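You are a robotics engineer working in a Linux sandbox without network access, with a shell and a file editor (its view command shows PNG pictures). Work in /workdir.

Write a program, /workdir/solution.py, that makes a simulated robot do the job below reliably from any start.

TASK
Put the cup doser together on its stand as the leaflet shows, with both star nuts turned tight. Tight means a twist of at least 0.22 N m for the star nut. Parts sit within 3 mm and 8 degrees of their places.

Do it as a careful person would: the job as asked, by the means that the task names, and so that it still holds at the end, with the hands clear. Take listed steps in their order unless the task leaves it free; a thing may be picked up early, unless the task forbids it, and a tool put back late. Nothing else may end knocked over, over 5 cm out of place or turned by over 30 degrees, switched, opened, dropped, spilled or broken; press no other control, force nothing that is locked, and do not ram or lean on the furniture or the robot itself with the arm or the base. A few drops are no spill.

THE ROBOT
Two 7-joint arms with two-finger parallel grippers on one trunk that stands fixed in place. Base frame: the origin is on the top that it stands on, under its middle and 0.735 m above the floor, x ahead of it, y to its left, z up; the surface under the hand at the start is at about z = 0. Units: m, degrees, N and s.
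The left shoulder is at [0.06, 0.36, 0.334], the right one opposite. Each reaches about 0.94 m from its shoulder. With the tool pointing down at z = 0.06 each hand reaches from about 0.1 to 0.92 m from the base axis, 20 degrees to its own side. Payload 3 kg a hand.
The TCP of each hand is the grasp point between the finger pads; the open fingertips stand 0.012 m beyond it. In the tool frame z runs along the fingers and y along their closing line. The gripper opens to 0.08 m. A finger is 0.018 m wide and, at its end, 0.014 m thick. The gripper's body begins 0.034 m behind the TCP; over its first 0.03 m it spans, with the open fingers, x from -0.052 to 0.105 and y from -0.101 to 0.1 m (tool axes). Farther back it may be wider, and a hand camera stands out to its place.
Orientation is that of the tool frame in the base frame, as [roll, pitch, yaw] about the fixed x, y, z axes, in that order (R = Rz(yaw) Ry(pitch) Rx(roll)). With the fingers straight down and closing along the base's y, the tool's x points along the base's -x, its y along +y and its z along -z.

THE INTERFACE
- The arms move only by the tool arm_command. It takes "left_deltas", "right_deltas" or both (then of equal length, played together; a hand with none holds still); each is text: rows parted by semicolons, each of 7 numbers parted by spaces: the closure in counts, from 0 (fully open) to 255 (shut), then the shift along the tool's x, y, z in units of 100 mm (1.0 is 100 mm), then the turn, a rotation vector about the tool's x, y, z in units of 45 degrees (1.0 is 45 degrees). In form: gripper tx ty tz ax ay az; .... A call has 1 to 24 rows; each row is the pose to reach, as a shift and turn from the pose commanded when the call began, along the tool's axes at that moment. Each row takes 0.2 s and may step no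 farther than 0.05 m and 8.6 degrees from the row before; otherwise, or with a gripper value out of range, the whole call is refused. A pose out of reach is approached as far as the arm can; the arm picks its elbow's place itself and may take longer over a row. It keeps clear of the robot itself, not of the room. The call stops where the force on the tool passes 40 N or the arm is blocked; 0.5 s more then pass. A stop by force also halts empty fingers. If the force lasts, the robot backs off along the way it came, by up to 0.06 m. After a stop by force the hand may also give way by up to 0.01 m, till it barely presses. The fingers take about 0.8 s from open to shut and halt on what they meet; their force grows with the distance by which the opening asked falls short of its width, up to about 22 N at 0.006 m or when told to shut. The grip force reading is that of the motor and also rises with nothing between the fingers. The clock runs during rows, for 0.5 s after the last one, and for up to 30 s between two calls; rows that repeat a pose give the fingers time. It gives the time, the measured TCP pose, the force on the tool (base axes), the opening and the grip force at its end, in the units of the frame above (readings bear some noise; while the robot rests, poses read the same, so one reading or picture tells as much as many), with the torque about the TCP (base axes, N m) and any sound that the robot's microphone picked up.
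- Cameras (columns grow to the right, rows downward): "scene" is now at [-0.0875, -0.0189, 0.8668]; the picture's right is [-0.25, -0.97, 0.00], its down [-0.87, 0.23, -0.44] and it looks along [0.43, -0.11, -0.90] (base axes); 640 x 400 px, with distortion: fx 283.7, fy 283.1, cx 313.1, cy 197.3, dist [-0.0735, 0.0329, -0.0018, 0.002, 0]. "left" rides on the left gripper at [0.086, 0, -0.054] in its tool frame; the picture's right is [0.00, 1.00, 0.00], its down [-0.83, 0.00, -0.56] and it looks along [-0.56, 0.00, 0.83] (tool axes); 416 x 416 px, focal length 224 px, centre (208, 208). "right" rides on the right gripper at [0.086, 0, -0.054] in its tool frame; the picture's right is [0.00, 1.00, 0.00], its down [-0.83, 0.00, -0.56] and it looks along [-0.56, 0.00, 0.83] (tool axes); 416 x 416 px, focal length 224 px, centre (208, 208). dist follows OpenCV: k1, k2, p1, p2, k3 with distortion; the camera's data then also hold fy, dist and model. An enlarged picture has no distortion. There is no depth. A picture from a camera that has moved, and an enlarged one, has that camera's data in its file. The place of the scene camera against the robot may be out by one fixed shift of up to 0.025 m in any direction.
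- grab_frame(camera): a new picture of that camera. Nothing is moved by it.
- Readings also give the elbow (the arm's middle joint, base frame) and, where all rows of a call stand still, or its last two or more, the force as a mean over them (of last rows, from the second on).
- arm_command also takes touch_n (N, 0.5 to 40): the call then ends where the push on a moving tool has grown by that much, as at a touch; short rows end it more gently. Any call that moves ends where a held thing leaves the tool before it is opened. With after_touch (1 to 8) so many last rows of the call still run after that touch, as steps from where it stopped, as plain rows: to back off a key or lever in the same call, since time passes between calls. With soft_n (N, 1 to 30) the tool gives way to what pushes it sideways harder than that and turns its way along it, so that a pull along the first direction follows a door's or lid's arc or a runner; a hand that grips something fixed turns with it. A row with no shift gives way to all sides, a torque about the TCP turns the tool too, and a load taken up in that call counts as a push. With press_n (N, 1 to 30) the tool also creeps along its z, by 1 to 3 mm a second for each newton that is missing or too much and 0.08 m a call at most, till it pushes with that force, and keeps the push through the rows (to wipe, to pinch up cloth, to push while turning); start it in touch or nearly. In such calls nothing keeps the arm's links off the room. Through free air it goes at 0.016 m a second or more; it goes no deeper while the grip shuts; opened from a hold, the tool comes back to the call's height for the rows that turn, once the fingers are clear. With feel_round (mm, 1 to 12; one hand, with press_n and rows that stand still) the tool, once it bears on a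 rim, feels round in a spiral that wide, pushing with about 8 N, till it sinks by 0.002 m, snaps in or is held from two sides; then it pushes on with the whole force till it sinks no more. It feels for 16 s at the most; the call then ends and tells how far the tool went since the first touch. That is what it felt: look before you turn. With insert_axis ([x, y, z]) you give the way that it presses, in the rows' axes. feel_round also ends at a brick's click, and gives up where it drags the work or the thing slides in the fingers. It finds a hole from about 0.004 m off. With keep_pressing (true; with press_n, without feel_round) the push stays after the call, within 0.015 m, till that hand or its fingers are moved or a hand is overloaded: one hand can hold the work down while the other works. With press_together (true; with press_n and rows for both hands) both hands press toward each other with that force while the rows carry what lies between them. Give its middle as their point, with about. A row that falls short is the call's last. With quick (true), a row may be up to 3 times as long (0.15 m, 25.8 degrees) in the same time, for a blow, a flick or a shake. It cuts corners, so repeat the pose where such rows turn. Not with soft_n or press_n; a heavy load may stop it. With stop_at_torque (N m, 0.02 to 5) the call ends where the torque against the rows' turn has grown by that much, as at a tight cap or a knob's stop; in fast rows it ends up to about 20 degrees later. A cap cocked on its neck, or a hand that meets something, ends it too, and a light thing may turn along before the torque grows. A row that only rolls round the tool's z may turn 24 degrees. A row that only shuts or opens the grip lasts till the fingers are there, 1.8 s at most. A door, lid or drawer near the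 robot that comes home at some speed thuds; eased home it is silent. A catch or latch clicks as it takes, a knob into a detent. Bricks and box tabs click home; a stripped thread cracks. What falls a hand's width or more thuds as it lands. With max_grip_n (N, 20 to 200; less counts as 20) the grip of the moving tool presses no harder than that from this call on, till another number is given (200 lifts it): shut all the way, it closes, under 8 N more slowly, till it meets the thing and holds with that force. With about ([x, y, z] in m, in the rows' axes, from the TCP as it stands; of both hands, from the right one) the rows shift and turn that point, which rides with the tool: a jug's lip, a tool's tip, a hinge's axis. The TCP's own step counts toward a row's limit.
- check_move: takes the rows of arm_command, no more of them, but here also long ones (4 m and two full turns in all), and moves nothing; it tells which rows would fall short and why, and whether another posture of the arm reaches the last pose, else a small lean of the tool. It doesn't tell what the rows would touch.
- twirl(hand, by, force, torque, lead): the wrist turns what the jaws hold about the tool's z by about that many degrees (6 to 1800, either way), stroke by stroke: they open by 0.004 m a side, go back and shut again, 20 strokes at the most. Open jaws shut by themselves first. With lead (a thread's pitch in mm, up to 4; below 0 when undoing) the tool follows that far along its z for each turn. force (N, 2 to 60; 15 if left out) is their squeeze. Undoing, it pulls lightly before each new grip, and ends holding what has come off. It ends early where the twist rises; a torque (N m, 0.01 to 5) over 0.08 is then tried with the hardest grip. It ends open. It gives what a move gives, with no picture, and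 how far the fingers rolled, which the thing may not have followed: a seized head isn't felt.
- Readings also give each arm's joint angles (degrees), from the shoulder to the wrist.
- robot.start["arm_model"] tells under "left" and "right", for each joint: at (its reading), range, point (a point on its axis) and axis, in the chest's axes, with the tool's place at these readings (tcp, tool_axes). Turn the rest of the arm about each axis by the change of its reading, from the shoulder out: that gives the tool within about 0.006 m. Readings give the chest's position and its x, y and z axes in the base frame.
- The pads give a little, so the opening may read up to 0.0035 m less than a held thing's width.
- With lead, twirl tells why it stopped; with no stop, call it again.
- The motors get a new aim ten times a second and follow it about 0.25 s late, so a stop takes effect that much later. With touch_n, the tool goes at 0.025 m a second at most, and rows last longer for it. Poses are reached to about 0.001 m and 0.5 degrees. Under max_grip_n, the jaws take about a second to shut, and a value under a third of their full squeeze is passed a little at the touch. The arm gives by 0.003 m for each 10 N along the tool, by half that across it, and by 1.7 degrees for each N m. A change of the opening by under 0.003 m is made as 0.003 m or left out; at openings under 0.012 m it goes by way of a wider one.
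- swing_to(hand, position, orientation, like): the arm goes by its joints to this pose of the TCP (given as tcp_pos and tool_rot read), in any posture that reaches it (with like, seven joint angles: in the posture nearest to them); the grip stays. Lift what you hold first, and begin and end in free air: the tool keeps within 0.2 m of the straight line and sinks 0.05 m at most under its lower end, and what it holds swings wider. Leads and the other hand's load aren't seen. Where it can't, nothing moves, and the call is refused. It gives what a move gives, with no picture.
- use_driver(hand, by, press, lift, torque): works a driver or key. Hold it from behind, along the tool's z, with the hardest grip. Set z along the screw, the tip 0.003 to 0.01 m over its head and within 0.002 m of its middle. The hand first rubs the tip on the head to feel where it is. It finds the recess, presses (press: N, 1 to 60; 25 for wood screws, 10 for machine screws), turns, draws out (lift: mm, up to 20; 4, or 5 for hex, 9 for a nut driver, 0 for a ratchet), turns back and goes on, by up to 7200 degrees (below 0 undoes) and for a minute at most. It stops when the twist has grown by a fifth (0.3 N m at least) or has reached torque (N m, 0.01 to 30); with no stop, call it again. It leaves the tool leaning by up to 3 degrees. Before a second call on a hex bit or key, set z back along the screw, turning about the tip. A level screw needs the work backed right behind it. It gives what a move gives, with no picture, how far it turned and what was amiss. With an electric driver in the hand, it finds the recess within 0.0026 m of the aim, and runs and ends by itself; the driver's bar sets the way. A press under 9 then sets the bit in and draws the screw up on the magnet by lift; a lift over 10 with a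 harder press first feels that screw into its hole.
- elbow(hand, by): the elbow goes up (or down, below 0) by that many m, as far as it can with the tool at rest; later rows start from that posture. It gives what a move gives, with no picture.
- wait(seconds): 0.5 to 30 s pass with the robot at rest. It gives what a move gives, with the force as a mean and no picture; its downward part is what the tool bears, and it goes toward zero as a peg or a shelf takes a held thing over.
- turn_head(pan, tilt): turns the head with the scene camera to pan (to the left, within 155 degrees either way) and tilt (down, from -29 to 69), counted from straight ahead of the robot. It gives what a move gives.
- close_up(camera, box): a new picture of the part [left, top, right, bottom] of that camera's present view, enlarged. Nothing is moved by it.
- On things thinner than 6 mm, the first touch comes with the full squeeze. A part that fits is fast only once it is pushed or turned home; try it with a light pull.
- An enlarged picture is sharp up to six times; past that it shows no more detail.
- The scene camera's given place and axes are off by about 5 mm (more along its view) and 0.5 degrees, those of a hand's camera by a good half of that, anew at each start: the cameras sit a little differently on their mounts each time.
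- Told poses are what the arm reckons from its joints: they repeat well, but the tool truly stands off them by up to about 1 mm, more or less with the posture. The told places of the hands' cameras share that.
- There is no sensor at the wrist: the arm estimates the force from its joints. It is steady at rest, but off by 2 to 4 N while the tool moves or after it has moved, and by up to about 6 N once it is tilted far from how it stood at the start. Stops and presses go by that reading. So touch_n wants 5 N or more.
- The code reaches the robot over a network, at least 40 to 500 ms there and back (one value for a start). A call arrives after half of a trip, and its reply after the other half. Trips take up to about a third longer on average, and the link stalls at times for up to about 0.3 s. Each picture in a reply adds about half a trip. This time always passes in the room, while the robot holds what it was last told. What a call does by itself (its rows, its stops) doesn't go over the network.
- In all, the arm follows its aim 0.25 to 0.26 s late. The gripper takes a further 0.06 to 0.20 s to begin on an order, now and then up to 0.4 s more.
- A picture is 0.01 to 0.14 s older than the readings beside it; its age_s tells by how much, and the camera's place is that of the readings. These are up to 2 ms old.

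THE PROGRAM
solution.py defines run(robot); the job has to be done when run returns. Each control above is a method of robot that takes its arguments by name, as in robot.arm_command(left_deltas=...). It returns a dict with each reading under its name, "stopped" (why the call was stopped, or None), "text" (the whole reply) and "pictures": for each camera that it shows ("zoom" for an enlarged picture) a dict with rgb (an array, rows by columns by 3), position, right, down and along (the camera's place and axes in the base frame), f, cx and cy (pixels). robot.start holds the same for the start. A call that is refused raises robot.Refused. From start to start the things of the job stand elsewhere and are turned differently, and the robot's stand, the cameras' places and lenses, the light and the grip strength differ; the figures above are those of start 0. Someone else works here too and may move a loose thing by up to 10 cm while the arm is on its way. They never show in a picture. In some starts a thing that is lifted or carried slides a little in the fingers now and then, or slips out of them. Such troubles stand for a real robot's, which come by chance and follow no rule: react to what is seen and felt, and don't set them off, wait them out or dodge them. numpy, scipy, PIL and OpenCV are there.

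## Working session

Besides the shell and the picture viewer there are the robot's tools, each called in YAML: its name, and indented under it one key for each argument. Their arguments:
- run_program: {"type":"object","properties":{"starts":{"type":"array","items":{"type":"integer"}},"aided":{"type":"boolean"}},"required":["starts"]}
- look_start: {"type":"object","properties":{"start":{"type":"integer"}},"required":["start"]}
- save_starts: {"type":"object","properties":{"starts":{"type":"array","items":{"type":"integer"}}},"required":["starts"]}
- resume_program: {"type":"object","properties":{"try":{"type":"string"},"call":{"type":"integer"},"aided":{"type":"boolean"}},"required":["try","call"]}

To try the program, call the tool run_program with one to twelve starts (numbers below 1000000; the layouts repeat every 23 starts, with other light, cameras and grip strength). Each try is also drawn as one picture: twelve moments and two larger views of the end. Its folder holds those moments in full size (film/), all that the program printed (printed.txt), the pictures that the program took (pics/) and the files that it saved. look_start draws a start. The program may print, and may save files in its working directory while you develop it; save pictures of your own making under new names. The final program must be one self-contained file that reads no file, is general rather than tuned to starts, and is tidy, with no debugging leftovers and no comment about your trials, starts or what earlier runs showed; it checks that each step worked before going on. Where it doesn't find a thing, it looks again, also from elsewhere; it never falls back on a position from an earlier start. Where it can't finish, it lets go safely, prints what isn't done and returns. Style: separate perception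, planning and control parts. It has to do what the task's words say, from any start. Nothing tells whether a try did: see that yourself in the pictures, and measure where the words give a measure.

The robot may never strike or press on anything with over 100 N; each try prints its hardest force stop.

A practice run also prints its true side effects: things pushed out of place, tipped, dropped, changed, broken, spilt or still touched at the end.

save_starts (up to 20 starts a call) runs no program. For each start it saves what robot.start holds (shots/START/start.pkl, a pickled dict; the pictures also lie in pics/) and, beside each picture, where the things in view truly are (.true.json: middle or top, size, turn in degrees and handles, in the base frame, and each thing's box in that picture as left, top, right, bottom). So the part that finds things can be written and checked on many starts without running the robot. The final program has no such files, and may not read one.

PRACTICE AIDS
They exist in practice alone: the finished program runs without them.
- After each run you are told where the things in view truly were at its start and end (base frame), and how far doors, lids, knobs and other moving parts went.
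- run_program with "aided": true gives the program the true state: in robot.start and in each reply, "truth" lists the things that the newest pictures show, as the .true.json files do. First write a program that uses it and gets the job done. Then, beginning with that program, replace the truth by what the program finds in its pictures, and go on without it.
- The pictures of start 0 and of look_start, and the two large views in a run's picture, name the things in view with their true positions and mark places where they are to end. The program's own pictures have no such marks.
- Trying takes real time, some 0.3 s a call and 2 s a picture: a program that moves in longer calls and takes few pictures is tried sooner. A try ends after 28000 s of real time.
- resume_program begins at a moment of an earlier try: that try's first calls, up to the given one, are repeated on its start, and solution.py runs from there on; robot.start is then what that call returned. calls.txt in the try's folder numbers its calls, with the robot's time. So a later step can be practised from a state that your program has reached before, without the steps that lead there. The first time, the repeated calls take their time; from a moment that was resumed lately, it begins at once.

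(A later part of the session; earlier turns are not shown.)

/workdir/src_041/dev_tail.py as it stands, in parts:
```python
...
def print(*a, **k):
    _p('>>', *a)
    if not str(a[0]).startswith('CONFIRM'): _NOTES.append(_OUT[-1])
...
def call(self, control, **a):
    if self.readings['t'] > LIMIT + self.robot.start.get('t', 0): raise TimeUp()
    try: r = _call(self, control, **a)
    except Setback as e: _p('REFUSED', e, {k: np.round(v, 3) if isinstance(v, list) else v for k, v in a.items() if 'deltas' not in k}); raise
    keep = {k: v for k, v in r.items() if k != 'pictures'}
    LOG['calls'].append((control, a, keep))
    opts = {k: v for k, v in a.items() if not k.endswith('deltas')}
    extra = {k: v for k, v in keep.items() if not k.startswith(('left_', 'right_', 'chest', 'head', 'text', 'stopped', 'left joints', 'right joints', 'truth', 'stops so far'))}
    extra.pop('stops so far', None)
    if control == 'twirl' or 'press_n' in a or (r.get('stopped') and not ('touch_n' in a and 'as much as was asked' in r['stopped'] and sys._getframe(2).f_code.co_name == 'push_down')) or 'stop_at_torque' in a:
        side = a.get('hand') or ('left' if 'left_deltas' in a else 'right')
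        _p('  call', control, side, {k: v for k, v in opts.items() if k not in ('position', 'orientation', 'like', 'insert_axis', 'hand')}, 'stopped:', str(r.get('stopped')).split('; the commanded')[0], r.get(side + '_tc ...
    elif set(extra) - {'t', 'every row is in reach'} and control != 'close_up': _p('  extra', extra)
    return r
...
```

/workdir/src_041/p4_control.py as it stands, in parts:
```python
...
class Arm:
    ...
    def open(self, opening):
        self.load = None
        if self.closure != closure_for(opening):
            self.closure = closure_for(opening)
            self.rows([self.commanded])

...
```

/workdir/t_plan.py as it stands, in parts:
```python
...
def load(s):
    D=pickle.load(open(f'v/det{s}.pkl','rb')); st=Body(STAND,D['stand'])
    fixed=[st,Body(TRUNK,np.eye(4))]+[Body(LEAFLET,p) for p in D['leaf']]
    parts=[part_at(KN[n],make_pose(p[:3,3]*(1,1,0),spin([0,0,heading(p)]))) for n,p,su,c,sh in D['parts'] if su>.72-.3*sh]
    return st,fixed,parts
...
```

```bash
cd /workdir; cmp solution.py solution_041.py && cmp solution.py runs/041_start362/solution.py && echo same; ls runs/041_start362 | head; head -3 runs/041_start362/calls.txt | cut -c1-200; grep -n -i -E "force|stop" runs/041_start362/calls.txt | head -5 | cut -c1-200; grep -c slipped runs/041*/printed.txt | tr '\n' ' '
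python3 - <<'E'
import cv2,glob,numpy as np
ims=[]
for d in sorted(glob.glob('runs/041*')):
    fs=sorted(glob.glob(d+'/film/*'))
    print(d,len(fs),fs[-3:] if d.endswith('354') else '')
E
```

```text
same
calls.txt
film
film.png
pics
printed.txt
solution.py
1 0.3 s check_move
2 5.7 s arm_command
3 6.9 s arm_command
runs/041_start354/printed.txt:0 runs/041_start355/printed.txt:0 runs/041_start356/printed.txt:0 runs/041_start357/printed.txt:0 runs/041_start358/printed.txt:2 runs/041_start359/printed.txt:1 runs/041_start360/printed.txt:5 runs/041_start361/printed.txt:0 runs/041_start362/printed.txt:4 runs/041_start363/printed.txt:0 runs/041_start364/printed.txt:4 runs/041_start368/printed.txt:2 runs/041_start354 12 ['runs/041_start354/film/09_1166s.png', 'runs/041_start354/film/10_1393s.png', 'runs/041_start354/film/11_1726s.png']
runs/041_start355 12 
runs/041_start356 12 
runs/041_start357 12 
runs/041_start358 12 
runs/041_start359 12 
runs/041_start360 12 
runs/041_start361 12 
runs/041_start362 12 
runs/041_start363 12 
runs/041_start364 12 
runs/041_start368 12 
```

View /workdir/runs/041_start362/film.png

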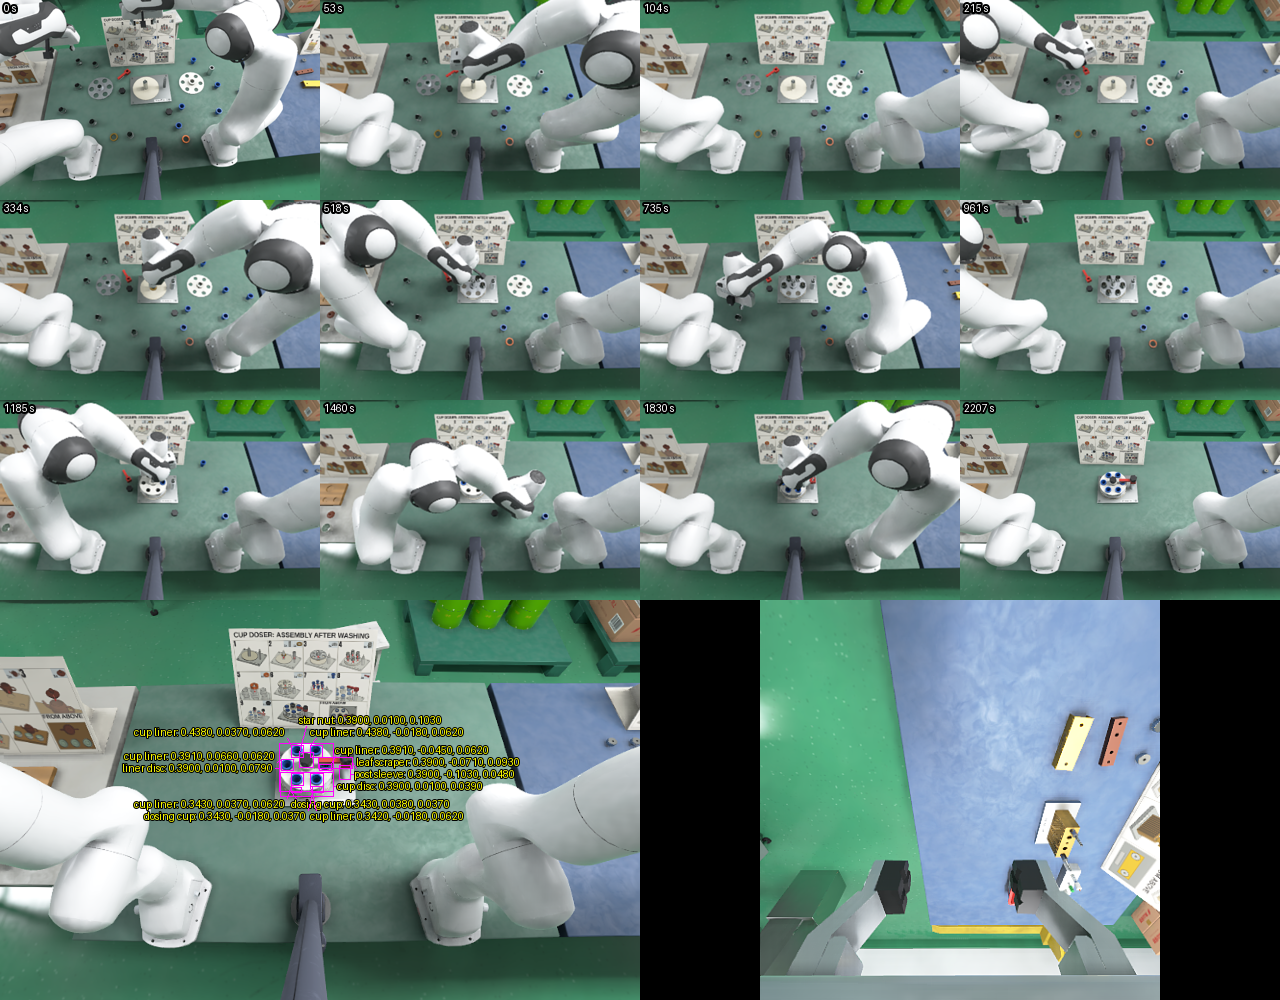

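```bash
cd /workdir && python3 - <<'E'
import cv2,glob,numpy as np,pickle
ims=[]
for d in sorted(glob.glob('runs/041*')):
    im=cv2.imread(sorted(glob.glob(d+'/film/*'))[-1]); h,w=im.shape[:2]
    b=(im[...,0].astype(int)-im[...,2]>45)&(im[...,0].astype(int)-im[...,1]>30)&(im[...,2]<50); b[:int(.28*h)]=0; b[int(.55*h):]=0; b[:,:int(.3*w)]=0; b[:,int(.68*w):]=0
    y,x=np.median(np.argwhere(b),0).astype(int); r=int(w*.085)
    c=cv2.resize(im[y-int(r*.7):y+int(r*.7),x-int(r*.8):x+int(r*1.2)],(360,252),interpolation=cv2.INTER_CUBIC); cv2.putText(c,d[-3:],(4,20),0,.7,(0,255,255),2); ims.append(c)
cv2.imwrite('v.png',np.vstack([np.hstack(ims[i:i+4]) for i in (0,4,8)]))
L=pickle.load(open('runs/040_start344/log.pkl','rb'))
print({str(c[2].get('stops so far'))[:200] for c in L['calls']})
E
awk '{$1="";$2="";print}' runs/041_start362/calls.txt | sort | uniq -c; ls runs/041_start362/pics | wc -l; ls runs/041_start362/pics | head -4
```

```text
{'None'}
    558   s arm_command
    221   s check_move
    192   s close_up
     48   s swing_to
      1   s turn_head
      8   s twirl
390
000_left.json
000_left.png
000_right.json
000_right.png
```

View /workdir/v.png

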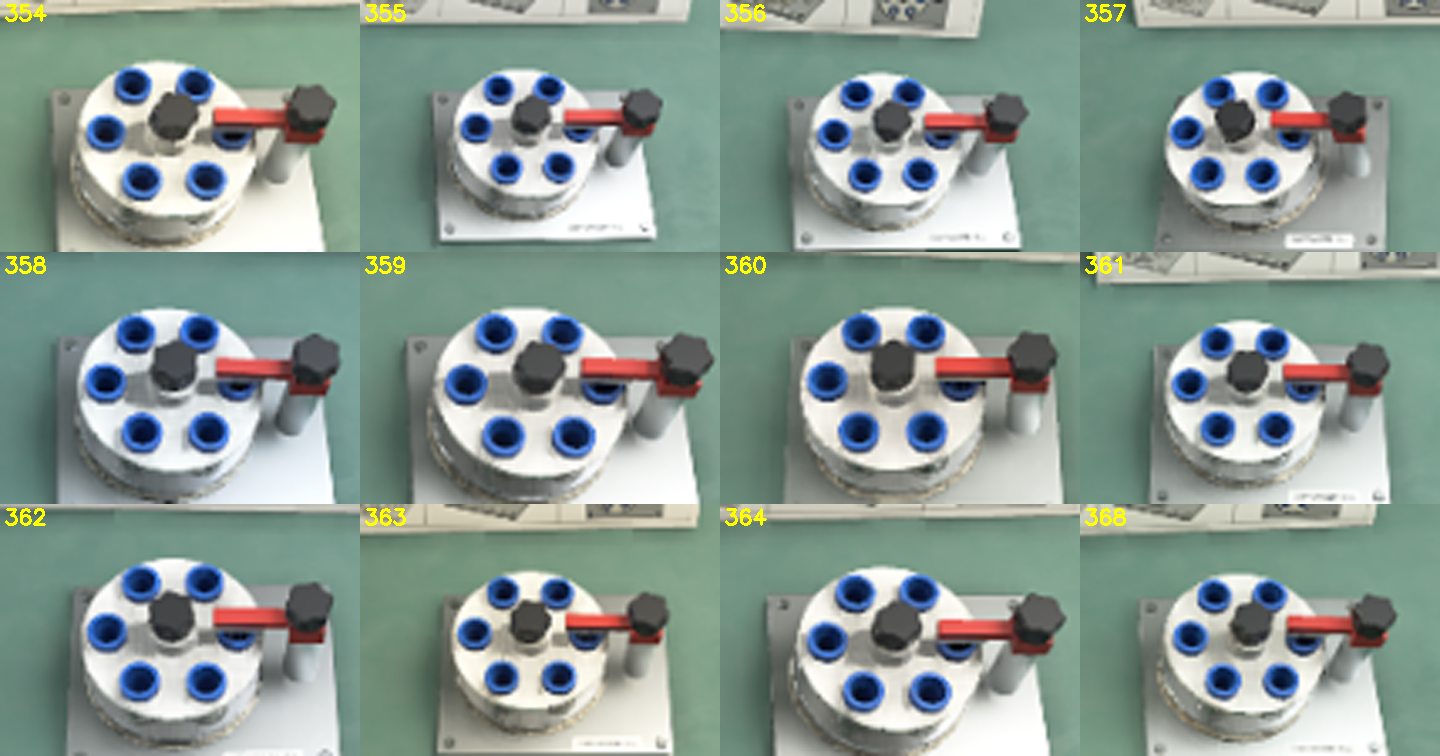

